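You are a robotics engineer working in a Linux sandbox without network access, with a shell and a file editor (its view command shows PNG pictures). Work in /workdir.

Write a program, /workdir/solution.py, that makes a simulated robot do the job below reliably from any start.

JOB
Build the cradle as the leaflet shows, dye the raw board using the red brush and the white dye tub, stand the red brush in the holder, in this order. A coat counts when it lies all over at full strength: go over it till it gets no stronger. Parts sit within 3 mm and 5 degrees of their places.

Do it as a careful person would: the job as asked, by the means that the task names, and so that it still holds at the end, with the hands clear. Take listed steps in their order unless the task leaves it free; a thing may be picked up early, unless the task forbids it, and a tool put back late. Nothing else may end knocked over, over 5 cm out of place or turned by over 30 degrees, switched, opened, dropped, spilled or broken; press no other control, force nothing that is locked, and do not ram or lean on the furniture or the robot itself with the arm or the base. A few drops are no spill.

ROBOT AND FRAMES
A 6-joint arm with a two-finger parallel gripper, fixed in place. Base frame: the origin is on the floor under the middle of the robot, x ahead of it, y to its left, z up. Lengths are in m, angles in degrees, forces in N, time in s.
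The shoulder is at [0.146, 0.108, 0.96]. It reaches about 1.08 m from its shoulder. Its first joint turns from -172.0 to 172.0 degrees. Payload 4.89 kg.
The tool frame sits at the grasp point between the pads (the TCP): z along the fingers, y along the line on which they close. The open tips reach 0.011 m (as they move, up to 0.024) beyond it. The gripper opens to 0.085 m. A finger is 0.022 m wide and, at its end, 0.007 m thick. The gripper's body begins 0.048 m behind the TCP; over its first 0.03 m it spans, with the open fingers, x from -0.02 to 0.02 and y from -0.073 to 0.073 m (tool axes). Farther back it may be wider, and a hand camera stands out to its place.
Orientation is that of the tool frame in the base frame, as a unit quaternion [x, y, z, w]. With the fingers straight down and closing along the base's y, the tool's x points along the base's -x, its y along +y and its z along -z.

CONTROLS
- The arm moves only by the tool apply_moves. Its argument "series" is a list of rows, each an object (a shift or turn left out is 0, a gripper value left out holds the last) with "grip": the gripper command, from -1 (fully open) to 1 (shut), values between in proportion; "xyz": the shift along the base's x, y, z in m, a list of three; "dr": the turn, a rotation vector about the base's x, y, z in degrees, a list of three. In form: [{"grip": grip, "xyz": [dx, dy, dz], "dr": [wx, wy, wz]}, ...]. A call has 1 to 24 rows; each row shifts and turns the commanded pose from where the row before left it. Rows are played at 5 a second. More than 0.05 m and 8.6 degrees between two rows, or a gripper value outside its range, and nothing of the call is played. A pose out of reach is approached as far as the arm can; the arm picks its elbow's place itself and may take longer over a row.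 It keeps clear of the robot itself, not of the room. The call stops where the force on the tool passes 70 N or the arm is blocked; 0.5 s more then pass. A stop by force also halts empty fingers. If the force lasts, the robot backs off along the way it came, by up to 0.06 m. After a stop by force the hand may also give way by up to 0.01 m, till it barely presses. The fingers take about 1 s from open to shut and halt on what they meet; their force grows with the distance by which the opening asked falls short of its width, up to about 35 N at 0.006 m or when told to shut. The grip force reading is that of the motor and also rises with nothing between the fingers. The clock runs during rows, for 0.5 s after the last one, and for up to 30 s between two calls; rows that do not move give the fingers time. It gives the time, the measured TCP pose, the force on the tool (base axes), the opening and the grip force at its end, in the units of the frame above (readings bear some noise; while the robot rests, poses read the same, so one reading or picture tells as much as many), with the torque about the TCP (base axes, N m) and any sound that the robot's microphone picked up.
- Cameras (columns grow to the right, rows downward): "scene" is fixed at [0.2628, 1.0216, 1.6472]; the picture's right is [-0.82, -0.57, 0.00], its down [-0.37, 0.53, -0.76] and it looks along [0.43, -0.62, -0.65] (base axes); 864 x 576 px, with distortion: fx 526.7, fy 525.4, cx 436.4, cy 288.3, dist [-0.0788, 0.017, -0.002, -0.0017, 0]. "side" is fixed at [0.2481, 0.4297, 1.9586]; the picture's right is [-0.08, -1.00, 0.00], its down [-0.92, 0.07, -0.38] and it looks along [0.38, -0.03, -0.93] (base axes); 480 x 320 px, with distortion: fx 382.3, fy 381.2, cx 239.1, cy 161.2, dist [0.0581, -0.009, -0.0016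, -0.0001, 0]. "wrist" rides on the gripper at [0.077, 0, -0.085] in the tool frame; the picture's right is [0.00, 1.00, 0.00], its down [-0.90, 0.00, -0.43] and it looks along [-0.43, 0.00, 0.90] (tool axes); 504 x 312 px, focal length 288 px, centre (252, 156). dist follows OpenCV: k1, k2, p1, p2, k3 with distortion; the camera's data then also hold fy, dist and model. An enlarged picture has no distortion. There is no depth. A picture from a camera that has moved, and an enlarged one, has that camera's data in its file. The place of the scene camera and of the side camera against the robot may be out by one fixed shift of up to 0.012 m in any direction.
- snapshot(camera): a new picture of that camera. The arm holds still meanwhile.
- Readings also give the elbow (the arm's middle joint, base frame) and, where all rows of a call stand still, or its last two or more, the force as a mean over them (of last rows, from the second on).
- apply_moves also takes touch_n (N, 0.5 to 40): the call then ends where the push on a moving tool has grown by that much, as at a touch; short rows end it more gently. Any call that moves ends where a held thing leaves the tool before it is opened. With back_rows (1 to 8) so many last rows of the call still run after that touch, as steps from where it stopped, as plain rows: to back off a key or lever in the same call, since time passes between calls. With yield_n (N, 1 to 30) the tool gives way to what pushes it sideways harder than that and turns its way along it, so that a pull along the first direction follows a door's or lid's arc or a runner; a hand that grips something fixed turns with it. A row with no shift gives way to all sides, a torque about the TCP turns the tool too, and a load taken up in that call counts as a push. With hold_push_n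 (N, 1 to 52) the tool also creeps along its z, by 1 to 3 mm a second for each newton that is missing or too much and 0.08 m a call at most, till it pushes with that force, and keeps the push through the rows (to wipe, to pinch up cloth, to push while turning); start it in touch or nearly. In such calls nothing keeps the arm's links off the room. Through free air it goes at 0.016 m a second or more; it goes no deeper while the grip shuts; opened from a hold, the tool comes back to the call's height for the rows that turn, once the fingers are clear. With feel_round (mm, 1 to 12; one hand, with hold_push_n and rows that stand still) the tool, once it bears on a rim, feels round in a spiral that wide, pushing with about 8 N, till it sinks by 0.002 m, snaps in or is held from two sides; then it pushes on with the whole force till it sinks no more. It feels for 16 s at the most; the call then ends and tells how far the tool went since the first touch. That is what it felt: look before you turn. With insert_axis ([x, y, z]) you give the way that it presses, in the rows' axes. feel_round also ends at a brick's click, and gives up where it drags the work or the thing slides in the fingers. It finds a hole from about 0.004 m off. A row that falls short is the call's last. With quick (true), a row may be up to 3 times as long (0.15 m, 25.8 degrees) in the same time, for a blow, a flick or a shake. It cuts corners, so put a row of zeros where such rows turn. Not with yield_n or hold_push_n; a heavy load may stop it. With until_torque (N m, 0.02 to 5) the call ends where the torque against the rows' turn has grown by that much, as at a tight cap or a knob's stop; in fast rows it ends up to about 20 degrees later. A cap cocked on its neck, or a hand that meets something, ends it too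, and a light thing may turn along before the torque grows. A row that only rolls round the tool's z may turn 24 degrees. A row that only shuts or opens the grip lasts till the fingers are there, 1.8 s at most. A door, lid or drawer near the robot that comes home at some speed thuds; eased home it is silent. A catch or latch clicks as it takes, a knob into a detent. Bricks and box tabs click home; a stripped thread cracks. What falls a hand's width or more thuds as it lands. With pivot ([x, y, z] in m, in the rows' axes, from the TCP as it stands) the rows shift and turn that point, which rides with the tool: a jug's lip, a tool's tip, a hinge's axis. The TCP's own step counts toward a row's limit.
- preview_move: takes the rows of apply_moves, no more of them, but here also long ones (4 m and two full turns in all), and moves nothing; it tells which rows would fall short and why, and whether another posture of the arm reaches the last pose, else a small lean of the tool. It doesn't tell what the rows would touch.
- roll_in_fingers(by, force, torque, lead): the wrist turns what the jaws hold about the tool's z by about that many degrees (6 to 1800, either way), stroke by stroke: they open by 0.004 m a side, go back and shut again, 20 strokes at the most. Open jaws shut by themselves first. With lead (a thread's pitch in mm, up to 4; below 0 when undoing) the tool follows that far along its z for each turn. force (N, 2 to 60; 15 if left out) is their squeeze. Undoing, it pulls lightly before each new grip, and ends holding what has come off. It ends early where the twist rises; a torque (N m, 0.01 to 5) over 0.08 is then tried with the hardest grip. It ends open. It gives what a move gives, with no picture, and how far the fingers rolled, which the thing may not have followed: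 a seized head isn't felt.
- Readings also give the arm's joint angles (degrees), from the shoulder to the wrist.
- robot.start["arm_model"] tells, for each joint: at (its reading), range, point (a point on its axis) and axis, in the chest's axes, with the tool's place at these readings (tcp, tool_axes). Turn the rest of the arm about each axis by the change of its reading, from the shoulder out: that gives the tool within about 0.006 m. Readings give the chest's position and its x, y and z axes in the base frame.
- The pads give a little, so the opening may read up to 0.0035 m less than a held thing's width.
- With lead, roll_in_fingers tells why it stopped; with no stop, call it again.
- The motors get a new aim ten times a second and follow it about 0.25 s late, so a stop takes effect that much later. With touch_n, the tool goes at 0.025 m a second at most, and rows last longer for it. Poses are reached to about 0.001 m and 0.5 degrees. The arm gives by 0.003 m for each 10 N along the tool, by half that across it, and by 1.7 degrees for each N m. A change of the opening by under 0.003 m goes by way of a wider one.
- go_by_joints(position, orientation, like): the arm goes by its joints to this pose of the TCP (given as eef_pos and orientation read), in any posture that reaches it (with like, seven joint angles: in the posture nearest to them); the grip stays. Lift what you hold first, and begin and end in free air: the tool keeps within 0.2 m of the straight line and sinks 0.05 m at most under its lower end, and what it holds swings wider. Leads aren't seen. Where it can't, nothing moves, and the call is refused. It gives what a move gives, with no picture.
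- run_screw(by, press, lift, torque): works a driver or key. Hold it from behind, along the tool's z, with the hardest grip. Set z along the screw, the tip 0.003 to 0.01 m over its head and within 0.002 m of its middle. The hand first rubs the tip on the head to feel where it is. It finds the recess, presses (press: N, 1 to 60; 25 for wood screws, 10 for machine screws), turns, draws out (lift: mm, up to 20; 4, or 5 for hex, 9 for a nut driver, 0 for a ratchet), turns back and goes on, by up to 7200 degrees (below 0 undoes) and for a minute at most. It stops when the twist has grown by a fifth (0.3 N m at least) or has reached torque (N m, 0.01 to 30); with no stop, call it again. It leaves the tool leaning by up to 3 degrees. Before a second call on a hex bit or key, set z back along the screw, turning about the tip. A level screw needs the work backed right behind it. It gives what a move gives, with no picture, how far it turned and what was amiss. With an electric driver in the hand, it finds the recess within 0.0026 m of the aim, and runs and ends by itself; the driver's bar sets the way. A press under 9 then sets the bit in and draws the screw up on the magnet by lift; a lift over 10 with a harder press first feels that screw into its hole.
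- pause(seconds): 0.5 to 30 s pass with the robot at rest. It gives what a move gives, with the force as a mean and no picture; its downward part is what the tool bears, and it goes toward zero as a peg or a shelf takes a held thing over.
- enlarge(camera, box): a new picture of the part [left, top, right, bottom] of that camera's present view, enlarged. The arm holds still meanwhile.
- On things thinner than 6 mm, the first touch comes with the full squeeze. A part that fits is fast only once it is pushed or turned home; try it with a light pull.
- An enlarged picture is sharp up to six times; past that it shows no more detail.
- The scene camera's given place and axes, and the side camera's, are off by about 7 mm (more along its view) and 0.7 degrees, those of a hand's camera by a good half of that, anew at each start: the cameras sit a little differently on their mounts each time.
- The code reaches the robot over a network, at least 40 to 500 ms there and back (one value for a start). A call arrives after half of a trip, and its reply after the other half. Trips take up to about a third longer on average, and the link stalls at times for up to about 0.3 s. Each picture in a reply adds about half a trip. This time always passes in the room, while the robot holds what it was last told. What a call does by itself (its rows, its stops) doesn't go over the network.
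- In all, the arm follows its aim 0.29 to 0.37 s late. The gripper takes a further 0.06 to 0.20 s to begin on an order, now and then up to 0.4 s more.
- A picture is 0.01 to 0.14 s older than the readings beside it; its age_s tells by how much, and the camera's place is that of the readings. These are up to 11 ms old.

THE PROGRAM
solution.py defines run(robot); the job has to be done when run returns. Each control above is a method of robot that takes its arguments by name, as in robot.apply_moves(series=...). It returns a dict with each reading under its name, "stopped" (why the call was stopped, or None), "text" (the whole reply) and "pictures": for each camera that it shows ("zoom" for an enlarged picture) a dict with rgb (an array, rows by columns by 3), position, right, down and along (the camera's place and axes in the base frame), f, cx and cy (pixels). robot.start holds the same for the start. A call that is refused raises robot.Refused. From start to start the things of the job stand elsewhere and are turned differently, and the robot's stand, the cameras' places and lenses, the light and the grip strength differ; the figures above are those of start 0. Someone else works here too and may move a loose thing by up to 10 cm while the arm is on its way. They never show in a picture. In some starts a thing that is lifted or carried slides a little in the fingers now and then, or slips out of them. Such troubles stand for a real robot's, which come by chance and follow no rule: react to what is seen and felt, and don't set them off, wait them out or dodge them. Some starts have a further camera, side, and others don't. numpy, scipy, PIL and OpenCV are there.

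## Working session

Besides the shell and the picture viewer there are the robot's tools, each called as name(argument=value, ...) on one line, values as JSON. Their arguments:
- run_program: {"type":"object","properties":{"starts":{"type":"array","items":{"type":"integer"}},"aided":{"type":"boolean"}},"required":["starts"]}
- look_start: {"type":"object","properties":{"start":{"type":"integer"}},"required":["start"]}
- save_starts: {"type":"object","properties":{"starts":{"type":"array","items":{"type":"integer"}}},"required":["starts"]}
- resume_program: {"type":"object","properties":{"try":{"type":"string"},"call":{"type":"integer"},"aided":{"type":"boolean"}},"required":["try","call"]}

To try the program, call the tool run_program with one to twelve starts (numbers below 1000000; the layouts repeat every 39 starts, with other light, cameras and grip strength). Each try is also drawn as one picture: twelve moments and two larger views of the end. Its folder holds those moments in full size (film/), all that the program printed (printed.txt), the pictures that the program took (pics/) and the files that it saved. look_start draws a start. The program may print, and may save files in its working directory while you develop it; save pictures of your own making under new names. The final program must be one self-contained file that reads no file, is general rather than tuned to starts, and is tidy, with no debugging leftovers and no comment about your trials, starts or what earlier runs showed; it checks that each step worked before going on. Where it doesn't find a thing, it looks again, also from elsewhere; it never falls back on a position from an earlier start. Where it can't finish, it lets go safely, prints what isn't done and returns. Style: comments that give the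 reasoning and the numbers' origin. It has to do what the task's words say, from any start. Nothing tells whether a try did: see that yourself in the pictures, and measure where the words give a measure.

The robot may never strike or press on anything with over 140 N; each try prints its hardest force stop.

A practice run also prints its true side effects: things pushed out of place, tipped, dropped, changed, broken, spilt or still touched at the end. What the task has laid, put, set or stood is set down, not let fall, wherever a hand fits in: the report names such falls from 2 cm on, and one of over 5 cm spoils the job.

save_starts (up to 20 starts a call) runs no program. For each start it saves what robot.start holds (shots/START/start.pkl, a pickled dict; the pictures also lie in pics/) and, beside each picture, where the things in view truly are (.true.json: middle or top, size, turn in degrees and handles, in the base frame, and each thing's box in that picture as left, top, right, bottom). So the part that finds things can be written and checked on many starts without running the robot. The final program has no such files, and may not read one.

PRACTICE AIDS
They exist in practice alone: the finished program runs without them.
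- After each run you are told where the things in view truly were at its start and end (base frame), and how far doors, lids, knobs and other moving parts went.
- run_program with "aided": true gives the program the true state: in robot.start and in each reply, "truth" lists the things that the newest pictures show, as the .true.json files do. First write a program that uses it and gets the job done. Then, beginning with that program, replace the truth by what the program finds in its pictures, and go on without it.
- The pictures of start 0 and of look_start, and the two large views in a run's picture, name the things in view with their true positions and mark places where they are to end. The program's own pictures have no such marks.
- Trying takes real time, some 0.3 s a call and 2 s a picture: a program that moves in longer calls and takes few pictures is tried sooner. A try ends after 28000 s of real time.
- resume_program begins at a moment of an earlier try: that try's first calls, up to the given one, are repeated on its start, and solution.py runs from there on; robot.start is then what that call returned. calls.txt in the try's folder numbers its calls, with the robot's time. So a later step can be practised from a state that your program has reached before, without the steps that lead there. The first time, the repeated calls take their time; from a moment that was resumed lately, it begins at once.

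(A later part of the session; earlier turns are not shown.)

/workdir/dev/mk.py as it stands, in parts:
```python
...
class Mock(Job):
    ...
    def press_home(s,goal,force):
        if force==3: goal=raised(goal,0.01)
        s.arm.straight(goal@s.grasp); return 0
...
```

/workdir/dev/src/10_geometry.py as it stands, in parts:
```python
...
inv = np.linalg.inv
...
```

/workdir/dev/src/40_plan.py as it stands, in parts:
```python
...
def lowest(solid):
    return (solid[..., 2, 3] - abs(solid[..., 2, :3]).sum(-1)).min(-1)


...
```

```bash
cd /workdir && cat dev/src/50_scout.py
```

```text
# ---------------------------------------------------------------- keeping track of the things
PARTS = (BEARER, BAR, BOARD)
BENCH_WHITE = (-190, 190), (-1, 0.08), (-0.45, 1)
HALF_TURN = flat((0, 0, 0), 180)
FOUND = 0.5  # the share of a thing's edges that a picture must bear out; a true fit has about 0.8
# Rows of survey poses (x, z and the y's), high over everything on the bench; the second is a second look.
SWEEPS = ((0.55, 1.25, (-0.2, 0.15, 0.5)), (0.66, 1.28, (0.65, 0.32, 0.0, -0.35)))


class Scout:
    """Moves the hand about and knows where the things are."""

    def __init__(self, robot):
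        self.arm = Arm(robot)
        self.eye = Eye(robot, self.arm)
        self.plan = Planner(self.arm, self.eye)
        self.things = self.plan.things
        self.held = self.grasp = None  # the thing in the fingers, and the tool's pose in its frame

    def all_of(self, *shapes):
        return [thing for thing in self.things if thing.shape in shapes]

    def others(self, thing):
        """The boxes of all other things whose places are known."""
        return self.plan.obstacles(thing, *(other for other in self.things if other.unsure))

    def moving(self):
        hand = hand_boxes(self.arm.opening)
        return np.concatenate([hand, inv(self.grasp) @ self.held.shape.hull]) if self.held else hand

    def travel(self, end):
        load = (inv(self.grasp) @ self.held.shape.middle)[:3, 3] if self.held else None
        self.arm.follow(self.plan.route(end, self.moving(), self.plan.obstacles(self.held), load))

    def look(self):
        """Takes a picture, and notes any loose thing that is not where it should be in it."""
        view = self.eye.look()
        if self.held:
            self.held.frame = self.arm.tool @ inv(self.grasp)
        camera = view.camera[:3, 3]
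        for thing in self.all_of(TUB, BRUSH, *PARTS):
            core = apply(thing.frame, thing.shape.core)
            steep = unit(camera - core)[:, 2] > 0.75  # at a slant the tub's wall hides the dye
            like = self.eye.tinted(thing.shape.tint, [view], core[steep & ~blocked(camera, core, self.others(thing))])
            like = like[np.isfinite(like)]
            if thing is not self.held and len(like) > 0.5 * len(core) and like.mean() < 0.25:
                thing.unsure = True
        return view

    def look_at(self, target, distance, yaw, tilt=(0, 0)):
        self.travel(self.plan.viewpoint(np.asarray(target), distance, yaw, self.moving(), tilt))
        return self.look()

    def look_round(self, target, distance):
        """Three views from different sides, which together give heights and tilts."""
        return [self.look_at(target, distance, yaw, tilt) for yaw, tilt in ((-45, (28, 0)), (0, (0, -15)), (45, (-28, 0)))]

    def sweep(self, x, z, places):
        views = []
        for y in places:
            end = pose((x, y, z), (0, -15, 0)) @ DOWN
            self.travel(end) if self.things else self.arm.follow(self.arm.line(self.arm.tool, end) + [end])
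            views.append(self.look())
        return views

    def search(self, shape, views, region, rests, give, covers):
        """Looks for a shape in a region (a box), in any yaw and in postures near those given.

        Gives the best pose, or None. Where `give` allows no change of height, the shape stands on the bench.
        """
        eye, found = self.eye, []
        for rest in rests:
            anchor = apply(rest, shape.core.mean(0))
            seeds = apply(region, eye.random.uniform(-1, 1, (60000, 3)))
            if not give[2]:
                seeds[:, 2] = self.plan.bench + anchor[2]
            seeds = seeds[eye.tinted(shape.tint, views, seeds) > 0.4]
            seeds = seeds[~inside(seeds, swollen(covers, 0.002))]
            if not len(seeds):
                continue
            count = 10000
            lean = eye.random.standard_t(2, (count, 3)).clip(-8, 8) * give[3:] * (1.5, 1.5, 0)
            frames = (flat(seeds[eye.random.integers(len(seeds), size=count)], eye.random.uniform(0, 360, count))
                      @ pose(turn=lean) @ pose(-anchor) @ rest)
            for frame in eye.climb(shape, views, frames, give)[:6]:
                for reach in (6, 3):
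                    frame, borne = eye.fit(shape, frame, views, give, covers, reach)
                frame, extra = self.orient(shape, frame, views, covers)
                match = eye.match(shape, views, frame)
                if borne > FOUND and match > 0.25 and gaps(frame @ shape.solid, covers).min() > -0.006:
                    found.append((borne + match + extra, frame))
        return max(found, key=lambda item: item[0])[1] if found else None

    def orient(self, shape, frame, views, covers):
        """Turns a nail bar so that its row of four nails is where the model has it; says how plainly they show."""
        if shape is not BAR:
            return frame, 0
        shown = [self.eye.nails_shown(frame @ turn, views, covers) for turn in (np.eye(4), HALF_TURN)]
        return frame @ HALF_TURN if shown[1] > shown[0] else frame, 2 * max(shown)

    def strip(self, height=0):
        """The part of the bench that is worked on, from its front edge to the plate's back, as a box."""
        return self.plan.origin @ boxes((-750, 650, -90, self.plan.front / MM, 0, 1 + height / MM))[0]

    def lay_out(self, plate, views):
        """Goes by the plate from here on, and finds how far the bench's white top reaches in front of it."""
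        self.plan.lay_out(plate.frame)
        depths = np.arange(0.1, 0.4, 0.005)
        lines = apply(plate.frame, [(u, v, 0) for v in depths for u in np.arange(-0.5, 0.5, 0.01)])
        white = np.nan_to_num(self.eye.tinted(BENCH_WHITE, views, lines)).reshape(len(depths), -1).mean(1)
        self.plan.front = depths[white > 0.6 * white.max()].max()

    def discover(self, shape, views, region, rest, give):
        """Finds one more thing of that shape, with a second sweep from elsewhere if need be."""
        for again in (False, True):
            if again:
                views += self.sweep(*SWEEPS[1])
            frame = self.search(shape, views, region, [rest], give, self.others(None))
            if frame is not None and (shape is not TUB or self.is_white(frame, views)):
                self.things.append(Thing(shape, frame))
                return self.things[-1]
        raise Trouble(f"did not find the {shape.name}")

    def is_white(self, tub, views):
        """Whether a vessel's rim is about as light as the bench, unlike that of the dark pot."""
        rim = apply(tub, circle(0.042, 0.056, 24))
        lightness = np.concatenate([sample(view.colour, view.project(rim))[:, 2] for view in views])
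        return np.nanmedian(lightness) - self.eye.white[2] > -0.7

    def survey(self):
        """Finds everything, and on the way the camera's true place on the hand."""
        views = self.sweep(*SWEEPS[0])
        self.eye.balance(views)
        plate = self.discover(PLATE, views, boxes((400, 1100, -500, 900, 720, 900))[0], np.eye(4), FLOATING)
        if plate.frame[0, 1] > 0:
            plate.frame = plate.frame @ HALF_TURN
        self.lay_out(plate, views)
        # What stands tall has to be known before the hand comes lower.
        self.discover(LEAFLET, views, self.strip(), PROPPED, SLIDING)
        holder = self.discover(HOLDER, views, self.strip(), np.eye(4), SLIDING)
        brush = Thing(BRUSH, holder.frame @ IN_HOLDER)
        self.things.append(brush)
        # Seen from opposite sides and at a slant, the plate shows every error in the camera's given place.
        close = [self.look_at(plate.place, 0.32, yaw, tilt) for yaw, tilt in (
            (90, (25, 0)), (90, (0, 0)), (0, (0, -20)), (-90, (0, 0)), (-90, (-25, 0)))]
        before = self.plan.bench
        for reach in (10, 3):
            plate.frame, borne = self.eye.fit(PLATE, plate.frame, views + close, FLOATING, self.others(plate), reach, calibrate=True)
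        if borne < FOUND:
            raise Trouble("could not calibrate the camera on the plate")
        self.lay_out(plate, views)
        for thing in self.all_of(LEAFLET, HOLDER):
            thing.frame = raised(thing.frame, self.plan.bench - before)
            thing.frame = self.eye.fit(thing.shape, thing.frame, views + close, SLIDING, self.others(thing), 6)[0]
        brush.frame, brush.unsure = holder.frame @ IN_HOLDER, False
        for shape in (TUB, BOARD, BEARER, BEARER, BAR, BAR):
            self.discover(shape, views, self.strip(), np.eye(4), SLIDING)

    def locate(self, thing, views, give=SLIDING):
        """Refines a thing's pose; where the views do not show it there, it has to be searched for."""
        frame, borne = self.eye.fit(thing.shape, thing.frame, views, give, self.others(thing), 6)
        if borne < FOUND or self.eye.match(thing.shape, views, frame) < 0.15:
            thing.unsure = True
            raise Trouble(f"the {thing.shape.name} is not where it was")
        thing.frame, thing.unsure = frame, False

    def find_again(self, thing):
        """Searches for a thing that was moved or has fallen: first around its last place, then everywhere."""
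        shape = thing.shape
        rests, give = [np.eye(4)], SLIDING
        if shape is not TUB:
            rests, give = [about_length(shape, 90 * k) for k in range(4 if shape in (BEARER, BAR) else 1)], TUMBLING
        if shape is BRUSH:
            rests += [about_length(shape, 90), ON_TIP]
        centre = np.append(thing.place[:2], self.plan.bench + 0.03)
        for sweep in (None, *SWEEPS, None):
            if sweep:
                views, region = self.sweep(*sweep), self.strip(0.15)
            else:
                views, region = self.look_round(centre, 0.32), pose(centre) @ boxes((-200, 200, -200, 200, -30, 130))[0]
            frame = self.search(shape, views, region, rests, give, self.others(thing))
            if frame is None:
                continue
            thing.frame = frame
            if sweep or np.linalg.norm(frame[:2, 3] - centre[:2]) > 0.1:  # too far out to be measured well
                views = self.look_round(apply(frame, shape.middle[:3, 3]), 0.28)
                frame = self.search(shape, views, swollen(frame @ shape.hull, 0.03)[0], rests, give, self.others(thing))
                if frame is None:
                    continue
            thing.frame, thing.unsure = frame, False
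            level = resting(shape, squared(frame), self.plan.bench)
            if abs(apply(level @ shape.hull, CORNERS) - apply(frame @ shape.hull, CORNERS)).max() < 0.003:
                thing.frame = self.eye.fit(shape, level, views, SLIDING, self.others(thing), 2)[0]
            return
        raise Trouble(f"did not find the {shape.name} again")
```

```bash
cd /workdir && cat dev/src/60_hand.py
```

```text
# ---------------------------------------------------------------- taking and setting down
GIVE_ACROSS, GIVE_ALONG = 0.00015, 0.0003  # m per N: how the arm gives, by its data sheet
# How a held thing may have moved, about the TCP: across, between the pads, down; and the turns about these.
IN_FINGERS = np.array([0.001, 0.0015, 0.003, 0.4, 1.5, 0.4])


class Handler(Scout):
    """Takes things up, carries them and sets them down."""

    def headroom(self, part, frame):
        """How high a part must be over that pose to be free of whatever it sits in or on."""
        for height in (LIFT, 0.035, 0.05, 0.07, 0.1):
            if gaps(raised(frame, height) @ part.shape.hull, self.plan.obstacles(part)).min() > 0.006:
                break
        return height

    def spread(self, part, tool, width):
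        """Opens the fingers as wide as there is room for at that pose."""
        for opening in (width + 4 * PLAY, width + 2 * PLAY, width + PLAY):
            if self.plan.room([tool, raised(tool, HOVER)], hand_boxes(min(opening, WIDE_OPEN)), self.plan.obstacles(part)).min() > 0.008:
                break
        self.arm.grip(opening)

    @staticmethod
    def hover(part, tool):
        """The pose over a grasp at which the fingertips are clear of the part."""
        return raised(tool, max(HOVER, highest(part.hull) - tool[2, 3] + 0.036))

    def take(self, part, grasp):
        """Looks closely at the part, grips it and lifts it."""
        arm, shape, planned = self.arm, part.shape, part.frame
        held_as = about_length(shape, grasp.roll) @ grasp.frame
        self.spread(part, planned @ held_as, grasp.width)
        views = [self.look_at(apply(planned, shape.middle[:3, 3]), 0.27, yaw_of(planned @ held_as @ DOWN))]
        self.locate(part, views)
        self.travel(self.hover(part, part.frame @ held_as))
        views.append(self.look())
        self.locate(part, views[1:])  # someone may have moved it while the arm was on its way
        self.locate(part, views)
        part.frame = self.orient(shape, part.frame, views, self.others(part))[0]
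        if abs(apply(part.frame @ shape.hull, CORNERS) - apply(planned @ shape.hull, CORNERS)).max() > 0.006:
            raise Trouble(f"the {shape.name} lies otherwise than was planned for")
        tool = part.frame @ held_as
        part.unsure = True  # until it is in the fingers
        arm.settle(self.hover(part, tool), 0.0015)
        if arm.creep(tool, 0.017, touch=6):
            raise Trouble(f"the fingers met something on the way down to the {shape.name}")
        arm.settle(tool, MM)
        gripped = arm.tool
        arm.grip(0)
        if abs(arm.opening - grasp.width) > 0.005:
            raise Trouble(f"the fingers missed the {shape.name}")
        # The pads square and centre the part; along it and in height it stays as the tool found it.
        off = apply(inv(tool), gripped[:3, 3]) * (1, 0, 1)
        self.held, self.grasp = part, grasp.frame @ pose(off)
        arm.holding, part.unsure = arm.opening, False
        if arm.creep(raised(gripped, self.headroom(part, part.frame)), 0.015, touch=20):
            raise Trouble(f"the {shape.name} caught on something as it was lifted")
        self.measure_hold()

    def measure_hold(self):
        """Takes a picture and corrects how the held thing sits in the fingers."""
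        part, views, tool = self.held, [self.look()], self.arm.tool
        pivot, covers = flat(tool[:3, 3], yaw_of(tool @ flat((0, 0, 0), 90)) - 90), self.others(part)
        frame, borne = self.eye.fit(part.shape, part.frame, views, IN_FINGERS, covers, 10, pivot)
        if borne < FOUND:  # it slid farther than the edges lead
            give = IN_FINGERS * (3, 0.3, 2, 0, 5, 0)
            starts = self.eye.nudged(part.shape, part.frame, self.eye.random.normal(size=(3000, 6)) * give, pivot)
            fits = [self.eye.fit(part.shape, start, views, 2 * IN_FINGERS, covers, 10, pivot)
                    for start in self.eye.climb(part.shape, views, starts, give / 2, pivot)[:4]]
            frame, borne = max([(frame, borne)] + fits, key=lambda fit: fit[1])
        if borne < 0.7 * FOUND:
            raise Trouble(f"could not make out how the {part.shape.name} sits in the fingers")
        part.frame, self.grasp = frame, inv(frame) @ tool
        return views[0]

    def press_home(self, goal, force):
        """Lowers the held thing in short steps till it bears; returns how high over the goal it came to rest."""
        arm, tool = self.arm, goal @ self.grasp
        free = arm.force
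        for _ in range(40):
            push, left = arm.force - free, arm.tool[2, 3] - tool[2, 3]
            if push[2] > (3 if left < 0.002 else force) or left < -0.004:
                break
            # Where a dowel or a notch pushes it aside, that is the way in: go along with it.
            guided = abs(push[:2]) > 1.5
            tool[:2, 3] = np.where(guided, arm.tool[:2, 3] + push[:2] * GIVE_ACROSS, tool[:2, 3])
            arm.straight(raised(tool, left - np.clip(left / 2, 0.0015, 0.003 if push[2] < 2 else 0.002)))
        return arm.tool[2, 3] - tool[2, 3]

    def put(self, goal):
        """Carries the held thing to the goal, sets it down and lets go."""
        arm, part = self.arm, self.held
        height = self.headroom(part, goal)
        self.travel(raised(goal @ self.grasp, height))
        # If it does not go in at once, it is tried a little to each side, as far as the measuring may be out.
        for aside in ((0, 0), (0, 0), (1, 0), (-1, 0), (0, 1), (0, -1), (1.5, 1.5), (-1.5, -1.5), (1.5, -1.5), (-1.5, 1.5)):
            self.measure_hold()
            aim = pose((*np.multiply(aside, MM), 0)) @ goal
            if not np.isfinite(self.plan.strain((aim @ self.grasp)[None], arm.opening, self.plan.obstacles(part))[0]):
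                raise Trouble(f"the {part.shape.name} has slid too far in the fingers")
            arm.settle(raised(aim @ self.grasp, height - 0.004))
            if self.press_home(aim, 12) < 0.0028:
                return self.let_go()
            arm.creep(raised(arm.tool, goal[2, 3] + height - (arm.tool @ inv(self.grasp))[2, 3]), 0.015, touch=20)
        raise Trouble(f"the {part.shape.name} would not go into its place")

    def let_go(self):
        arm, part, tool = self.arm, self.held, self.arm.tool
        part.frame, self.held = tool @ inv(self.grasp), None
        self.spread(part, tool, arm.opening)
        if arm.creep(self.hover(part, tool), 0.025, touch=6):
            part.unsure = True
            raise Trouble(f"the fingers caught on the {part.shape.name}")

    def set_aside(self):
        """Sets the held part down on the nearest free place, on whichever face the present hold allows."""
        part = self.held
        part.frame = self.arm.tool @ inv(self.grasp)
        rest = pose(turn=turn_of(squared(part.frame)))
        for spot in self.plan.spots(part, [rest], part.place):
            if self.plan.strain((spot @ self.grasp)[None], self.arm.opening + PLAY, self.plan.obstacles(part))[0] < 3:
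                self.travel(raised(spot @ self.grasp, LIFT))
                self.press_home(raised(spot, -0.01), 3)
                part.unsure = True
                return self.let_go()
        raise Trouble(f"found no place to set the {part.shape.name} down")

    def bring(self, parts, goals):
        """Moves one of the parts to one of the goals or, where no one grasp does that, a stage toward it."""
        ways = {part: self.plan.ways_to_take(part, part.frame) for part in parts}
        grasp, part, goal = min(((self.plan.best_for(part, ways[part], [goal]), part, goal)
                                 for part in parts for goal in goals), key=lambda option: option[0].cost)
        if grasp.cost > 7:
            for other in parts:
                staged, spot = self.plan.by_way_of(other, ways[other], goals)
                if staged.cost + 1 < grasp.cost:
                    grasp, part, goal = staged, other, spot
        if grasp.frame is None:
            part.unsure = True
            raise Trouble(f"found no way to take the {part.shape.name}")
        self.take(part, grasp)
        self.put(goal)
        part.frame = resting(part.shape, squared(part.frame), lowest(goal @ part.shape.hull))
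        self.locate(part, [self.look_at(apply(goal, part.shape.middle[:3, 3]), 0.27, yaw_of(self.arm.tool @ DOWN))],
                    SLIDING if part.shape is not BRUSH else 0.4 * TUMBLING)
```

```bash
cd /workdir && cat dev/src/70_job.py dev/src/80_run.py dev/src/90_dev.py
```

```text
# ---------------------------------------------------------------- the job
# The cradle as the leaflet shows it, in the plate's frame (x along it, y toward the robot): the bearers on
# the dowels, the bars in their notches with both rows of four nails toward -x, the board on the nails.
SEATS = ((BEARER, flat((0, -0.042, 0.009), 0)), (BEARER, flat((0, 0.042, 0.009), 0)),
         (BAR, flat((0.095, 0, 0.020), -90)), (BAR, flat((-0.095, 0, 0.020), -90)),
         (BOARD, flat((0, 0, 0.056), 0)))
LANES = (-0.014, 0.014)  # the brush is 26 mm wide and the board 56 mm
STROKE_END = 0.103  # the 10 mm thick tip stays on the board, whose ends are at 112 mm
BRUSH_PUSH = 3  # N: enough to lay dye on, too little to drag or tip the board on its nails
RAW_DEPTH = 0.30  # log(R / B) of the raw board against white; a full coat adds about 0.5


class Job(Handler):
    def __init__(self, robot):
        super().__init__(robot)
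        self.coated = False
        self.depth = None  # the coat at the latest look

    def goals(self, shape, seat):
        goal = self.plan.origin @ seat
        return [goal] if shape is BAR else [goal, goal @ HALF_TURN]

    def occupant(self, shape, seat):
        """The part that is in that seat, with some margin against the 3 mm and 5 degrees allowed."""
        for part, goal in itertools.product(self.all_of(shape), self.goals(shape, seat)):
            off = inv(goal) @ part.frame
            if np.linalg.norm(off[:2, 3]) < 0.0024 and abs(off[2, 3]) < 0.003 and np.linalg.norm(turn_of(off)) < 2.5:
                return part
        return None

    def open_seat(self):
        return next((seat for seat in SEATS if not self.occupant(*seat)), None)

    def brush_stands(self):
        """Whether the brush's tip is on the floor of the holder's slot, with the handle up."""
        brush = inv(self.all_of(HOLDER)[0].frame) @ self.all_of(BRUSH)[0].frame
        return not self.held and brush[2, 0] > 0.97 and (abs(apply(brush, TIP)) < (0.012, 0.008, 0.012)).all()

    def build(self, shape, seat):
        """Fills a seat, after clearing away any part that lies in the way from above."""
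        settled = [self.occupant(*other) for other in itertools.takewhile(lambda other: other[1] is not seat, SEATS)]
        settled += [self.occupant(*other) for other in SEATS if other[0] is shape]
        loose = [part for part in self.all_of(*PARTS) if part not in settled]
        goals = self.goals(shape, seat)
        shaft = np.concatenate([raised(goals[0], up) @ shape.hull for up in (0, 0.02, 0.04)])
        in_the_way = sorted((part for part in loose if gaps(part.hull, shaft).min() < 0.003), key=lambda part: -highest(part.hull))
        if in_the_way and in_the_way[0].shape is not shape:
            part = in_the_way[0]
            grasps = self.plan.ways_to_take(part, part.frame)
            if not grasps:
                raise Trouble(f"found no way to take the {part.shape.name} out of the way")
            self.take(part, grasps[0])
            return self.set_aside()
        self.bring(in_the_way[:1] or [part for part in loose if part.shape is shape], goals)

    def stand_brush(self):
        holder, brush = self.all_of(HOLDER)[0], self.all_of(BRUSH)[0]
        goals = [holder.frame @ turn @ IN_HOLDER for turn in (np.eye(4), HALF_TURN)]
        if not self.held:
            return self.bring([brush], goals)
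        self.put(min(goals, key=lambda goal: np.linalg.norm(turn_of(inv(goal) @ brush.frame))))
        self.locate(brush, self.look_round(apply(brush.frame, (0, 0, 0)), 0.25), 0.4 * TUMBLING)

    def upright_at(self, point):
        """The brush's pose with its tip at that point and its breadth across the board."""
        brush, yaw = self.all_of(BRUSH)[0], yaw_of(self.plan.origin)
        options = [flat(point, yaw + turn) @ ON_TIP for turn in (0, 180)]
        return max(options, key=lambda frame: frame[:3, 1] @ brush.frame[:3, 1])

    def take_brush(self):
        brush, tub, holder = (self.all_of(shape)[0] for shape in (BRUSH, TUB, HOLDER))
        board = self.occupant(*SEATS[-1])
        views = self.look_round(holder.place + (0, 0, 0.08), 0.25)
        self.locate(holder, views)
        self.locate(brush, views, 0.4 * TUMBLING)
        points = [*apply(board.frame, [(x, y, 0.016) for x in (-STROKE_END, STROKE_END) for y in LANES]), tub.place + (0, 0, 0.014)]
        ways = [grasp for grasp in self.plan.ways_to_take(brush, brush.frame, rolls=(0,)) if grasp.width < 0.015]
        grasp = self.plan.best_for(brush, ways, [self.upright_at(point) for point in points])
        if grasp.frame is None:
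            raise Trouble("found no grasp of the brush that reaches tub and board")
        self.take(brush, grasp)

    def dip(self):
        """Dips the bristles, and lets them drain over the dye so that they do not drip on the way."""
        arm, tub = self.arm, self.all_of(TUB)[0]

        def tool(height):
            return self.upright_at(tub.place + (0, 0, height)) @ self.grasp

        self.travel(tool(0.08))
        self.locate(tub, [self.measure_hold()])
        arm.settle(tool(0.08), 0.003)
        touched = arm.creep(tool(0.014), 0.035, touch=3)  # the dye stands 38 mm high, the bristles are 38 mm long
        arm.play([{}] * 5)
        arm.straight(tool(0.05), 0.01)
        arm.play([{}] * 24)
        arm.straight(tool(0.085), 0.01)
        if touched:
            tub.unsure = True
            raise Trouble("the brush met something in the tub")

    def paint(self, board, lane):
        """Four strokes along one half of the board, beginning and ending in its middle."""
        arm = self.arm

        def tool(x, height):
            return self.upright_at(apply(board.frame, (x, lane, BOARD.size[2] + height))) @ self.grasp

        self.travel(tool(0, 0.02))
        self.measure_hold()
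        arm.settle(tool(0, 0.004), MM)
        free = arm.force[2]
        for _ in range(12):
            if arm.force[2] - free > 1.5:
                break
            arm.straight(tool(0, arm.tool[2, 3] - tool(0, 0)[2, 3] - MM))
        else:
            raise Trouble("the brush did not reach the board")
        # Each stroke goes in three parts, so that the drift is made good before the board's end.
        for x in np.array([0.7, 1, 0, -0.7, -1, 0, 0.7, 1, 0, -0.7, -1, 0]) * STROKE_END:
            aim = tool(x, 0)
            aim[2, 3] = arm.tool[2, 3]
            arm.straight(aim, 0.012, hold_push_n=BRUSH_PUSH, insert_axis=[0, 0, -1])
        arm.straight(raised(arm.tool, 0.02), 0.01)

    def measure_coat(self, board):
        """How much deeper than raw wood the board's colour is, in 8 x 2 patches; seen past the brush."""
        view = self.look_at(apply(board.frame, (0, 0, 0.016)) - 0.14 * self.plan.origin[:3, 0], 0.32, 0)
        self.locate(board, [view])
        patches = [[(x + dx, np.sign(lane) * y, 0.016) for dx in (-0.007, 0, 0.007) for y in (0.014, 0.017, 0.02)]
                   for lane in LANES for x in np.arange(-3.5, 4) * 0.028]
        colour = sample(view.colour, view.project(apply(board.frame, np.array(patches).reshape(-1, 3)))) - self.eye.white
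        return (colour[:, 0] + colour[:, 1]).reshape(len(patches), -1).mean(1) - RAW_DEPTH

    def dye(self):
        """One more round over the whole board; the coat is done when a round has made it no stronger."""
        if not self.held:
            self.take_brush()
        board = self.occupant(*SEATS[-1])
        for lane in LANES:
            self.dip()
            self.paint(board, lane)
        before, self.depth = self.depth, self.measure_coat(board)
        self.coated = before is not None and (self.depth - before).max() < 0.04 and self.depth.min() > 0.35

    def recover(self):
        """Gets back to an empty hand in free air after a step went wrong."""
        arm, part = self.arm, self.held
        if part and not arm.holding:  # it fell, shortly before the arm stopped
            part.frame, part.unsure, self.held = arm.tool @ inv(self.grasp), True, None
            back = arm.last[:3, 3] - arm.tool[:3, 3]
            part.frame = pose(back * min(0.5, 0.07 / (np.linalg.norm(back) + MM))) @ part.frame
        if not self.held:
            if arm.opening < 0.075:
                arm.grip(arm.opening + PLAY if arm.opening > 0.005 else 0.02)
            arm.straight(raised(arm.tool, 0.08), touch_n=15)
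            return arm.grip(WIDE_OPEN)
        arm.straight(raised(arm.tool, 0.02), touch_n=15)
        self.stand_brush() if part.shape is BRUSH else self.set_aside()

    def step(self):
        """Does the next thing that the state of the work calls for; returns whether all is done."""
        unsure = [thing for thing in self.things if thing.unsure]
        seat = self.open_seat()
        if self.held and (unsure or seat or self.coated):
            self.stand_brush()
        elif unsure:
            self.find_again(unsure[0])
        elif not self.held and not self.brush_stands():
            self.stand_brush()
        elif seat:
            self.coated = False  # a last round follows any work on the cradle, which keeps the order of the steps
            self.build(*seat)
        elif not self.coated:
            self.dye()
        else:
            return self.inspect()
        return False

    def inspect(self):
        views = [self.look_at(self.plan.origin[:3, 3] + (0, 0, 0.05), 0.28, yaw) for yaw in (0, -60)]
        for part in self.all_of(*PARTS):
            self.locate(part, views)
        return not self.open_seat() and not any(thing.unsure for thing in self.things)

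    def work(self):
        """Works till the job is done; returns what is left undone."""
        self.survey()
        setbacks = 0
        for _ in range(80):
            try:
                if self.step():
                    return []
            except Trouble as trouble:
                print(f"Setback: {trouble}")
                setbacks += 1
                for _ in range(3):
                    try:
                        self.recover()
                        break
                    except Trouble as second:
                        print(f"Setback: {second}")
                if setbacks > 30:
                    break
        return [text for text, undone in (("the cradle is not complete", self.open_seat()),
                                          ("the board is not fully dyed", not self.coated),
                                          ("the brush is not in the holder", not self.brush_stands())) if undone]

    def withdraw(self):
        """Lets go of whatever is still held, resting on what is under it, and takes the hand up and away."""
        if self.held:
            self.arm.straight(raised(self.arm.tool, -0.25), touch_n=3)
            self.let_go()
        x, z, _ = SWEEPS[0]
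        self.travel(pose((x, 0.1, z), (0, -15, 0)) @ DOWN)


def run(robot):
    job = Job(robot)
    try:
        undone = job.work()
    except (Trouble, robot.Refused) as trouble:
        undone = [f"stopped early: {trouble}"]
    try:
        job.withdraw()
    except (Trouble, robot.Refused) as trouble:
        undone.append(f"the hand may not be clear: {trouble}")
    print("Not done: " + "; ".join(undone) if undone else "Done: cradle built, board dyed, brush in its holder.")


import pickle as _pk, time as _time, traceback as _tb
LOG=[]; J=[None]; STOP_AFTER=None
def _truth_of(t,T,off):
    c=apply(t.frame,(0,0,{BEARER:.012,BAR:.018,BOARD:.0083,BRUSH:.006,TUB:.028}.get(t.shape,0)))
    c2=[x for x in T if 'centre' in x and x['name'] in {BEARER:['notched bearer'],BAR:['short nail bar'],BOARD:['raw board'],BRUSH:['red brush'],TUB:['white dye tub']}.get(t.shape,[])]
    if not c2: return ''
    x=min(c2,key=lambda x:np.linalg.norm(c-x['centre'])); yaw=wrap(yaw_of(t.frame)-x['yaw']-(90 if t.shape is BAR else 0))
    if t.shape is not BAR: yaw=wrap(2*yaw)/2
    tilt=np.degrees(np.arccos(np.clip(t.frame[2,0 if t.shape is BRUSH else 2],-1,1)))
    return f"err {((c-x['centre'])*1000).round(1)}"+('' if t.shape in(TUB,BRUSH) else f" yaw {yaw:.1f}")+(f" tilt {tilt:.0f}/{x['tilt']}" if x['tilt'] or tilt>1.5 else '')
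def _err(t): return f"{t.shape.name} {_truth_of(t,LOG[-1]['truth'] or [],0)}"
_look=Eye.look
def _dev_look(self):
    import sys
    r=self.robot.snapshot(camera='wrist'); p=dict(r['pictures']['wrist']); v=View(self,p,self.arm.opening); rgb=p.pop('rgb'); p['png']=cv2.imencode('.png',rgb[:,:,::-1])[1]; j=J[0]
    f=sys._getframe(2)
    while f.f_code.co_name in('look_at','look_round','<listcomp>','wrapped','look'): f=f.f_back
    LOG.append(dict(tag=f.f_code.co_name,cam='wrist',pic=p,reading={k:x for k,x in self.arm.reading.items() if k not in('pictures','text','truth')},truth=r.get('truth'),things=[(t.shape.name,t.frame.copy(),t.unsure) for t in j.things],
        held=None if not j.held else (j.held.shape.name,j.grasp.copy()),correction=self.correction.copy(),white=self.white.copy(),mount=self.given_mount,origin=j.plan.origin))
    v.index=len(LOG)-1
    return v
Eye.look=_dev_look
def _wrap(cls,name,before=None,after=None):
    f=getattr(cls,name)
    def wrapped(self,*a,**k):
        b=before(self,*a,**k) if before else None; r=f(self,*a,**k)
        if after: after(self,r,b,*a,**k)
        return r
    setattr(cls,name,wrapped)
_Q=[0]
_wrap(Eye,'fit',after=lambda s,r,b,*a,**k:_Q.__setitem__(0,r[1]))
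_wrap(Scout,'survey',after=lambda s,r,b:print('survey',s.plan.origin[:3,3].round(4),round(yaw_of(s.plan.origin),2),'cam',(s.eye.correction[:3,3]*1000).round(1),turn_of(s.eye.correction).round(2),'front',round(s.plan.front,3),
   *[f"\n   {t.shape.name} {(apply(inv(s.plan.origin),t.place)*1000).round(1)} {yaw_of(t.frame):.1f} {_truth_of(t,[x for e in LOG[:3] for x in e['truth'] or []],0)}" for t in s.things[1:]]))
_wrap(Scout,'locate',after=lambda s,r,b,t,v,*a:print(f"   locate #{v[-1].index} q{_Q[0]:.2f}",_err(t)))
_wrap(Scout,'find_again',before=lambda s,t:print('find_again',t.shape.name,t.place.round(3),'#',len(LOG)),after=lambda s,r,b,t:print(f'   found q{_Q[0]:.2f}',t.place.round(3),_err(t)))
_wrap(Handler,'take',before=lambda s,p,g:print(f"take {p.shape.name} t={s.arm.reading['clock']} cost {g.cost:.1f} roll {g.roll} w {g.width:.3f} at {(g.frame[:3,3]*1000).round()} z {(p.frame@g.frame)[:3,2].round(2)}"))
_wrap(Handler,'measure_hold',before=lambda s:s.grasp.copy(),after=lambda s,r,b:print(f"   hold #{r.index} q{_Q[0]:.2f} moved {((b@inv(s.grasp))[:3,3]*1000).round(1)} {turn_of(b@inv(s.grasp)).round(1)}",_err(s.held)))
_wrap(Handler,'press_home',after=lambda s,r,b,g,f:print(f"   pressed left {r*1000:.1f} off {((s.arm.tool@inv(s.grasp)-g)[:2,3]*1000).round(1)} F {s.arm.force}"))
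_wrap(Job,'measure_coat',after=lambda s,r,b,bd:print(f'   coat #{len(LOG)-1}',(r*100).round().astype(int).tolist()))
_wrap(Job,'paint',before=lambda s,b,l:_F.clear(),after=lambda s,r,b,*a:print('   paint F',_F[-16:]))
_F=[]
_wrap(Arm,'play',after=lambda s,r,b,*a,**k:_F.append(round(float(s.force[2]),1)))
_run=run; _init=Job.__init__
def _dev_init(self,robot): J[0]=self; _init(self,robot)
Job.__init__=_dev_init
def run(robot):
    t=_time.process_time()
    try: _run(robot)
    except Exception: print(_tb.format_exc())
    _pk.dump(LOG,open('log.pkl','wb'))
    print('cpu',round(_time.process_time()-t),'clock',J[0].arm.reading['clock'],'pictures',len(LOG)); print(' '*1700)
```

```bash
cd /workdir && cat dev/mk.py dev/mm.sh dev/ed.py dev/build.py dev/pr.sh dev/pl.py dev/pc.py dev/lg.py; ls runs | tail -30; nproc; free -g
```

```text
# kinematic mock: the planner and the job's logic on true layouts, with perfect seeing
import sys,pickle,json,glob,time,traceback; sys.path[:0]=['.','dev']
import solution as S
from solution import *
class Rob:
    class Refused(Exception): pass
    def __init__(s,n):
        s.start=pickle.load(open(f'shots/{n}/start.pkl','rb')); s.r={k:s.start[k] for k in('eef_pos','orientation','gripper_width','ft_force')}; s.r['stopped']=None; s.r['clock']=0; s.calls=0; s.w=0; s.j=None; s.minroom=1; s.edge=1; s.high=0; s.overtub=0
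    def apply_moves(s,series,**k):
        assert 1<=len(series)<=24; p=np.array(s.r['eef_pos']); R=Rotation.from_quat(s.r['orientation']); s.r=dict(s.r); s.calls+=1; j=s.j
        for row in series:
            assert np.linalg.norm(row.get('xyz',0))<=0.05 and np.linalg.norm(row.get('dr',0))<=8.6
            p=p+row.get('xyz',0); R=Rotation.from_rotvec(row.get('dr',[0,0,0]),degrees=True)*R
            if 'grip' in row: s.r['gripper_width']=max((1-row['grip'])*0.0425,s.w if row['grip']==1 else 0)
            T=pose(p,R.as_rotvec(degrees=True)); assert j.arm.spare_reach(T)[0]>-0.002,'reach'
            if j.held:
                c=(T@inv(j.grasp)@j.held.shape.middle)[:3,3]; s.edge=min(s.edge,j.plan.front-apply(inv(j.plan.origin),c)[1])
                if j.held.shape is not BRUSH:
                    s.high=max(s.high,lowest(T@inv(j.grasp)@j.held.shape.hull)-0.8); s.overtub+=np.linalg.norm(row.get('xyz',0))*(np.linalg.norm(c[:2]-j.all_of(TUB)[0].place[:2])<0.06)
        s.r['eef_pos']=p; s.r['orientation']=R.as_quat(); s.r['clock']+=len(series)*0.2+0.8; return s.r
    def pause(s,seconds): return s.r
def truth(n):
    T={}
    for f in glob.glob(f'shots/{n}/pics/*.true.json'):
        for x in json.load(open(f))['things']:
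            if 'centre' in x: T[x['name'],tuple(x['centre'])]=x
    return list(T.values())
def desc(g,F):
    T=F@g.frame; return f"c{g.cost:.1f} r{g.roll} t{np.degrees(np.arccos(-T[2,2])):.0f}"
class Mock(Job):
    def __init__(s,n,leaf=(361,37),say=False):
        r=Rob(n); super().__init__(r); r.j=s; s.r=r; s.n=n; s.leaf=leaf; s.out=[]; s.say=say
    def survey(s):
        T=truth(s.n); h=[x for x in T if 'brush' in x['name']][0]['centre']; O=flat((h[0]-0.0228,h[1]+0.305,0.8),90)
        s.things+=[Thing(PLATE,O),Thing(LEAFLET,O@flat((s.leaf[0]*MM,s.leaf[1]*MM,0),180)@PROPPED),Thing(HOLDER,flat((h[0],h[1],0.8),0)),Thing(BRUSH,flat((h[0],h[1],0.8),0)@IN_HOLDER)]
        for x in T:
            for k,sh,dy in (('bearer',BEARER,0),('bar',BAR,90),('board',BOARD,0),('tub',TUB,0)):
                if x['name'].endswith(k): s.things.append(Thing(sh,flat((*x['centre'][:2],0.8),x['yaw']+dy)))
        s.plan.lay_out(O); s.plan.front=0.205; s.sweep(*SWEEPS[0])
        for yaw,tilt in ((90,(25,0)),(90,(0,0)),(0,(0,-20)),(-90,(0,0)),(-90,(-25,0))): s.look_at(O[:3,3],0.32,yaw,tilt)
    def look(s):
        if s.held: s.held.frame=s.arm.tool@inv(s.grasp)
    def locate(s,*a,**k): pass
    def orient(s,shape,frame,*a): return frame,0
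    def measure_hold(s): s.look()
    def find_again(s,t): s.look_round(t.place,0.32); t.unsure=False
    def take(s,p,g):
        s.r.w=g.width; s.out.append(p.shape.name[-5:]+' '+desc(g,p.frame)); super().take(p,g)
    def press_home(s,goal,force):
        if force==3: goal=raised(goal,0.01)
        s.arm.straight(goal@s.grasp); return 0
    def paint(s,board,lane):
        tool=lambda x,h:s.upright_at(apply(board.frame,(x,lane,BOARD.size[2]+h)))@s.grasp
        s.travel(tool(0,0.02))
    def measure_coat(s,board):
        return np.full(16,0.5)
        s.look_at(apply(board.frame,(0,0,0.016))-0.14*s.plan.origin[:3,0],0.32,0); return np.full(16,0.5)
    def recover(s):
        s.bad=getattr(s,'bad',0)+1
        if s.bad>2: raise RuntimeError('stuck')
        super().recover()
def go(j):
    t=time.time()
    try: res=j.work(); j.withdraw()
    except Exception as e: res=repr(e)+(traceback.format_exc() if not isinstance(e,(RuntimeError,Trouble)) else '')
    r=j.r; print(j.n,j.leaf,res or 'ok','|'.join(j.out),f"edge {r.edge*1000:.0f} high {r.high*1000:.0f} tub {r.overtub*1000:.0f} t{r.r['clock']:.0f} cpu {time.time()-t:.0f}",flush=True)
if __name__=='__main__':
    leaf=eval(sys.argv[1])
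    for n in (map(int,sys.argv[2:]) if sys.argv[2:] else range(25)): go(Mock(n,leaf))
#!/bin/bash
cd /workdir; export OMP_NUM_THREADS=1
timeout 560 python3 -W ignore dev/mk.py $1 0 1 2 3 4 5 6 7 8 9 10 11 > dev/o1.txt 2>&1 &
timeout 560 python3 -W ignore dev/mk.py $1 12 13 14 15 16 17 18 19 20 21 22 23 24 > dev/o2.txt 2>&1; wait; cat dev/o1.txt dev/o2.txt | sed 's/earer //g; s/l bar //g; s/board //; s/brush //; s/ r0//g'
def sub(f,a,b):
    import glob
    f=glob.glob(f'/workdir/dev/src/{f}*.py')[0]
    s=open(f).read(); assert s.count(a)==1,(f,a,s.count(a)); open(f,'w').write(s.replace(a,b))
import glob,sys,os
os.chdir('/workdir')
fs=sorted(glob.glob('dev/src/[0-8]*.py'))
extra=[f'dev/src/{a}.py' for a in sys.argv[1:]]
open('solution.py','w').write(''.join(open(f).read() for f in fs+extra).rstrip()+'\n')
for f in "$@"; do echo "== $f"; sed -e "s/'name': '[a-z -]*', //; s/'size': \[[^]]*\], //; s/'centre': //; s/'foot_top_z'//; s/'//g; s/  */ /g" $f/printed.txt | cut -c1-${W:-150}; done
# mock robot replaying the pics folder of a run (for surveys): class P
import sys,pickle,time,glob,json; sys.path[:0]=['.','dev']
import solution as S, lg, numpy as np, cv2
def pics(run):
    return sorted(glob.glob(f'runs/{run}/pics/*_wrist.png'),key=lambda f:int(f.split('/')[-1].split('_')[0]))[1:]
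def pic(f):
    p=json.load(open(f[:-4]+'.json')); p['rgb']=cv2.imread(f)[:,:,::-1].copy(); return p
class P:
    def __init__(s,run):
        n=int(run.split("start")[1]); s.start=pickle.load(open(f'shots/{n%39}/start.pkl','rb')); s.F=pics(run); s.i=0
        s.truth=[x for f in glob.glob(f'shots/{n%39}/pics/*.true.json') for x in json.load(open(f))['things']]
    def snapshot(s,camera):
        s.i+=1; return {'pictures':{'wrist':pic(s.F[s.i-1])},'truth':s.truth}
def surveyed(run):
    f,t,l=S.Arm.follow,S.Scout.travel,S.Scout.look; V=[]
    S.Arm.follow=lambda *a,**k:False; S.Scout.travel=lambda *a:None; S.Scout.look=lambda s:(V.append(l(s)),V[-1])[1]
    S.LOG.clear(); j=S.Job(P(run))
    try: j.survey()
    except S.Trouble as e: print('TROUBLE',e)
    S.Arm.follow,S.Scout.travel,S.Scout.look=f,t,l
    return j,V
if __name__=='__main__':
    for run in sys.argv[1:]:
        t=time.time(); print(run); j,V=surveyed(run); print(round(time.time()-t,1),'s',len(V),'pictures')
# sheet from the pics folder: pc.py COLS W RUN idx.. RUN idx..
import sys,glob,cv2; sys.path.insert(0,'dev'); import lg
def files(run): return sorted(glob.glob(f'runs/{run}/pics/*_wrist.png'))[1:]
if __name__=='__main__':
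    it=[]
    for a in sys.argv[3:]:
        if 'start' in a: run=a; F=files(a); continue
        it.append((f'{run[4:]} {a}',cv2.imread(F[int(a)])))
    lg.sheet(it,int(sys.argv[1]),int(sys.argv[2]))
import pickle,cv2,numpy as np,sys
def load(run): return pickle.load(open(f'runs/{run}/log.pkl','rb'))
def img(e): return cv2.imdecode(e['pic']['png'],1)
def sheet(items,cols=3,w=504):
    ims=[]
    for lab,im in items:
        im=cv2.resize(im,(w,int(w*0.62)),interpolation=cv2.INTER_AREA if im.shape[1]>w else cv2.INTER_CUBIC); cv2.putText(im,lab,(4,15),0,0.5,(0,255,255),1); ims.append(im)
    while len(ims)%cols: ims.append(ims[0]*0)
    cv2.imwrite('dev/s.png',np.vstack([np.hstack(ims[i:i+cols]) for i in range(0,len(ims),cols)]))
if __name__=='__main__':
    L=load(sys.argv[1])
    if len(sys.argv)==2: print(' '.join(f"{i}:{e['tag']}({e['reading']['gripper_width']*1000:.0f})" for i,e in enumerate(L)))
    else:
        idx=[int(a) for a in sys.argv[4:]]; sheet([(f"{i} {L[i]['tag']}",img(L[i])) for i in idx],int(sys.argv[2]),int(sys.argv[3]))
002_start0
004_start0
005_start0
006_start0
007_start0
008_start0
009_start0
010_start0
011_start0
012_start0
013_start4
014_start11
014_start23
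014_start4
014_start6
015_start11
016_start11
017_start0
018_start0
018_start11
019_start1
019_start2
019_start3
019_start4
019_start5
019_start6
019_start7
019_start8
2
               total        used        free      shared  buff/cache   available
Mem:               3           0           3           0           0           3
Swap:              0           0           0
```

View /workdir/start0/pics/000_scene.png

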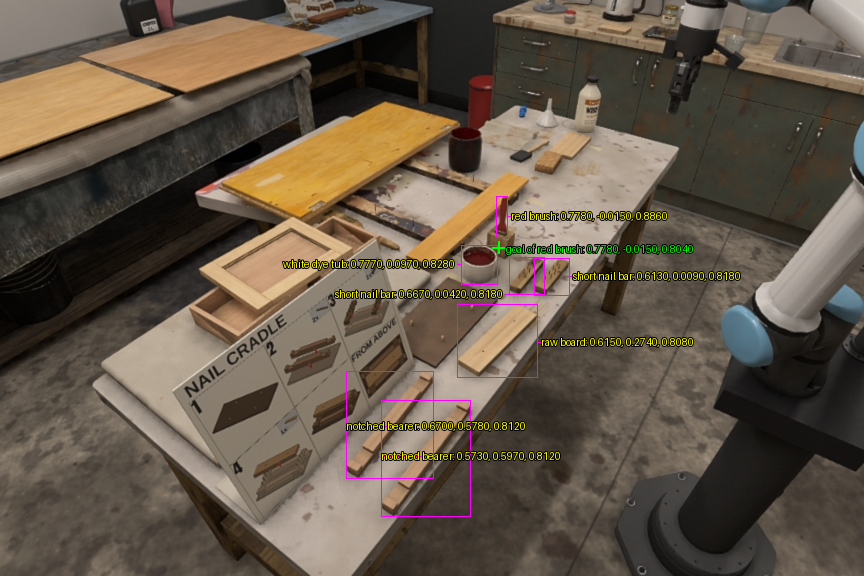

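```bash
cd /workdir && python3 - <<'E'
import re
s=open('dev/mk.py').read()
s=s.replace("s.high=max(s.high,lowest(T@inv(j.grasp)@j.held.shape.hull)-0.8);","s.h1=max(getattr(s,'h1',0),lowest(T@inv(j.grasp)@j.held.shape.hull)-0.8); s.high=max(s.high,s.h1);")
s=s.replace("    def press_home(s,goal,force):\n","    def press_home(s,goal,force):\n        s.out[-1]+=f' h{getattr(s.r,\"h1\",0)*1000:.0f}'; s.r.h1=0\n")
open('dev/mk.py','w').write(s)
E
python3 dev/build.py; dev/mm.sh 361,37
```

```text
0 (361, 37) ok c0.6 t15 h51|c1.5 t15 h66|c4.4 t40 h77|c0.5 t0 h52|c1.7 t25 h128|c0.3 t25 h56 edge 23 high 128 tub 0 t375 cpu 26
1 (361, 37) ok c0.6 t15 h81|c0.6 t15 h66|c3.0 t40 h77|c1.0 t25 h62|c1.7 t25 h128|c0.3 t25 h56 edge 51 high 128 tub 0 t385 cpu 31
2 (361, 37) ok c0.6 t15 h51|c1.7 t0 h51|c3.0 t40 h92|c0.5 t0 h77|c1.7 t25 h113|c0.3 t25 h56 edge 55 high 113 tub 0 t383 cpu 23
3 (361, 37) ok c0.6 t15 h81|c0.6 t15 h41|c3.0 t40 h77|c0.5 t0 h77|c2.1 t5 h78|c0.3 t25 h56 edge 42 high 81 tub 0 t362 cpu 23
4 (361, 37) ok c0.9 t20 h51|c4.2 r5 t0 h51|c3.0 t40 h52|c0.5 t0 h70|c1.9 t5 h88|c0.3 t25 h56 edge 60 high 88 tub 0 t362 cpu 21
5 (361, 37) ok c0.6 t15 h81|c0.6 t15 h41|c3.0 t40 h52|c0.5 t0 h52|c1.7 t25 h78|c0.3 t25 h56 edge 48 high 81 tub 0 t365 cpu 23
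6 (361, 37) ok c0.6 t15 h81|c0.6 t15 h66|c3.5 t0 h70|c3.0 t40 h52|c0.5 tnan h52|c1.7 t25 h78|c0.3 t25 h56 edge 51 high 81 tub 0 t422 cpu 32
7 (361, 37) ok c0.9 t20 h66|c0.6 t10 h66|c3.2 t35 h92|c0.5 t0 h52|c1.7 t25 h128|c0.3 t25 h56 edge 34 high 128 tub 0 t384 cpu 25
8 (361, 37) ok c0.6 t15 h66|c0.6 t15 h81|c3.0 t40 h77|c0.5 t0 h52|c1.7 t25 h128|c0.3 t25 h56 edge 46 high 128 tub 0 t380 cpu 28
9 (361, 37) ok c1.9 t15 h66|c0.6 t15 h81|c3.0 t40 h77|c0.5 t0 h52|c1.7 t25 h113|c0.3 t25 h56 edge 46 high 113 tub 0 t378 cpu 29
10 (361, 37) ok c0.5 t10 h66|c0.5 t10 h66|c3.0 t40 h52|c0.5 t0 h52|c2.4 t5 h78|c0.3 t25 h56 edge 42 high 78 tub 0 t363 cpu 26
11 (361, 37) ok c0.6 t15 h51|c5.4 r5 t10 h81|c3.0 t40 h52|c0.5 t0 h52|c1.7 t25 h128|c0.3 t25 h56 edge 56 high 128 tub 0 t374 cpu 23
12 (361, 37) ok c1.0 t20 h111|c1.1 t5 h81|c3.0 t40 h122|c0.7 t20 h52|c1.9 t0 h78|c0.3 t25 h56 edge 47 high 122 tub 145 t373 cpu 23
13 (361, 37) ok c1.0 t10 h66|c0.5 t10 h51|c3.0 t40 h52|c0.6 t0 h52|c1.7 t25 h78|c0.3 t25 h56 edge 43 high 78 tub 0 t372 cpu 25
14 (361, 37) ok c0.6 t15 h51|c0.6 t15 h66|c3.0 t40 h77|c0.5 t0 h62|c1.9 t30 h78|c0.3 t25 h56 edge 50 high 78 tub 0 t364 cpu 23
15 (361, 37) ok c0.8 t15 h81|c0.6 t15 h66|c3.0 t40 h77|c6.9 r5 t15 h61|c1.7 t25 h128|c0.3 t25 h56 edge 52 high 128 tub 0 t377 cpu 26
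16 (361, 37) ok c0.6 t15 h66|c0.6 t15 h41|c3.0 t40 h62|c0.5 t0 h52|c1.7 t25 h78|c0.3 t25 h56 edge 41 high 78 tub 0 t361 cpu 22
17 (361, 37) ok c0.5 t10 h51|c3.9 r5 t15 h66|c3.0 t40 h52|c0.5 t5 h52|c1.7 t25 h128|c0.3 t25 h56 edge 46 high 128 tub 0 t366 cpu 24
18 (361, 37) ok c2.8 t10 h51|c0.5 t10 h66|c3.0 t40 h77|c0.5 t0 h77|c1.9 t5 h78|c0.3 t25 h56 edge 41 high 78 tub 0 t363 cpu 24
19 (361, 37) ok c1.4 t30 h51|c0.5 t10 h51|c3.0 t40 h62|c0.5 t0 h52|c1.7 t25 h128|c0.3 t25 h56 edge 49 high 128 tub 0 t360 cpu 22
20 (361, 37) ok c0.6 t15 h66|c2.7 t15 h66|c3.0 t40 h77|c0.5 t0 h52|c1.7 t25 h128|c0.3 t25 h56 edge 43 high 128 tub 0 t370 cpu 26
21 (361, 37) ok c3.2 t15 h81|c0.6 t15 h66|c3.0 t40 h52|c0.5 t0 h52|c2.7 t25 h78|c0.3 t25 h56 edge 62 high 81 tub 0 t386 cpu 26
22 (361, 37) ok c0.6 t15 h81|c0.6 t15 h66|c3.0 t40 h62|c0.5 t0 h52|c1.7 t25 h128|c0.3 t25 h56 edge 50 high 128 tub 0 t389 cpu 26
23 (361, 37) ok c2.4 t35 h51|c1.5 t20 h41|c3.0 t40 h122|c0.5 t0 h77|c1.7 t25 h128|c0.3 t25 h56 edge 53 high 128 tub 0 t380 cpu 21
24 (361, 37) ok c0.5 t10 h66|c2.7 t20 h66|c3.0 t40 h62|c0.5 t0 h52|c1.7 t25 h128|c0.3 t25 h56 edge 51 high 128 tub 0 t379 cpu 24
```

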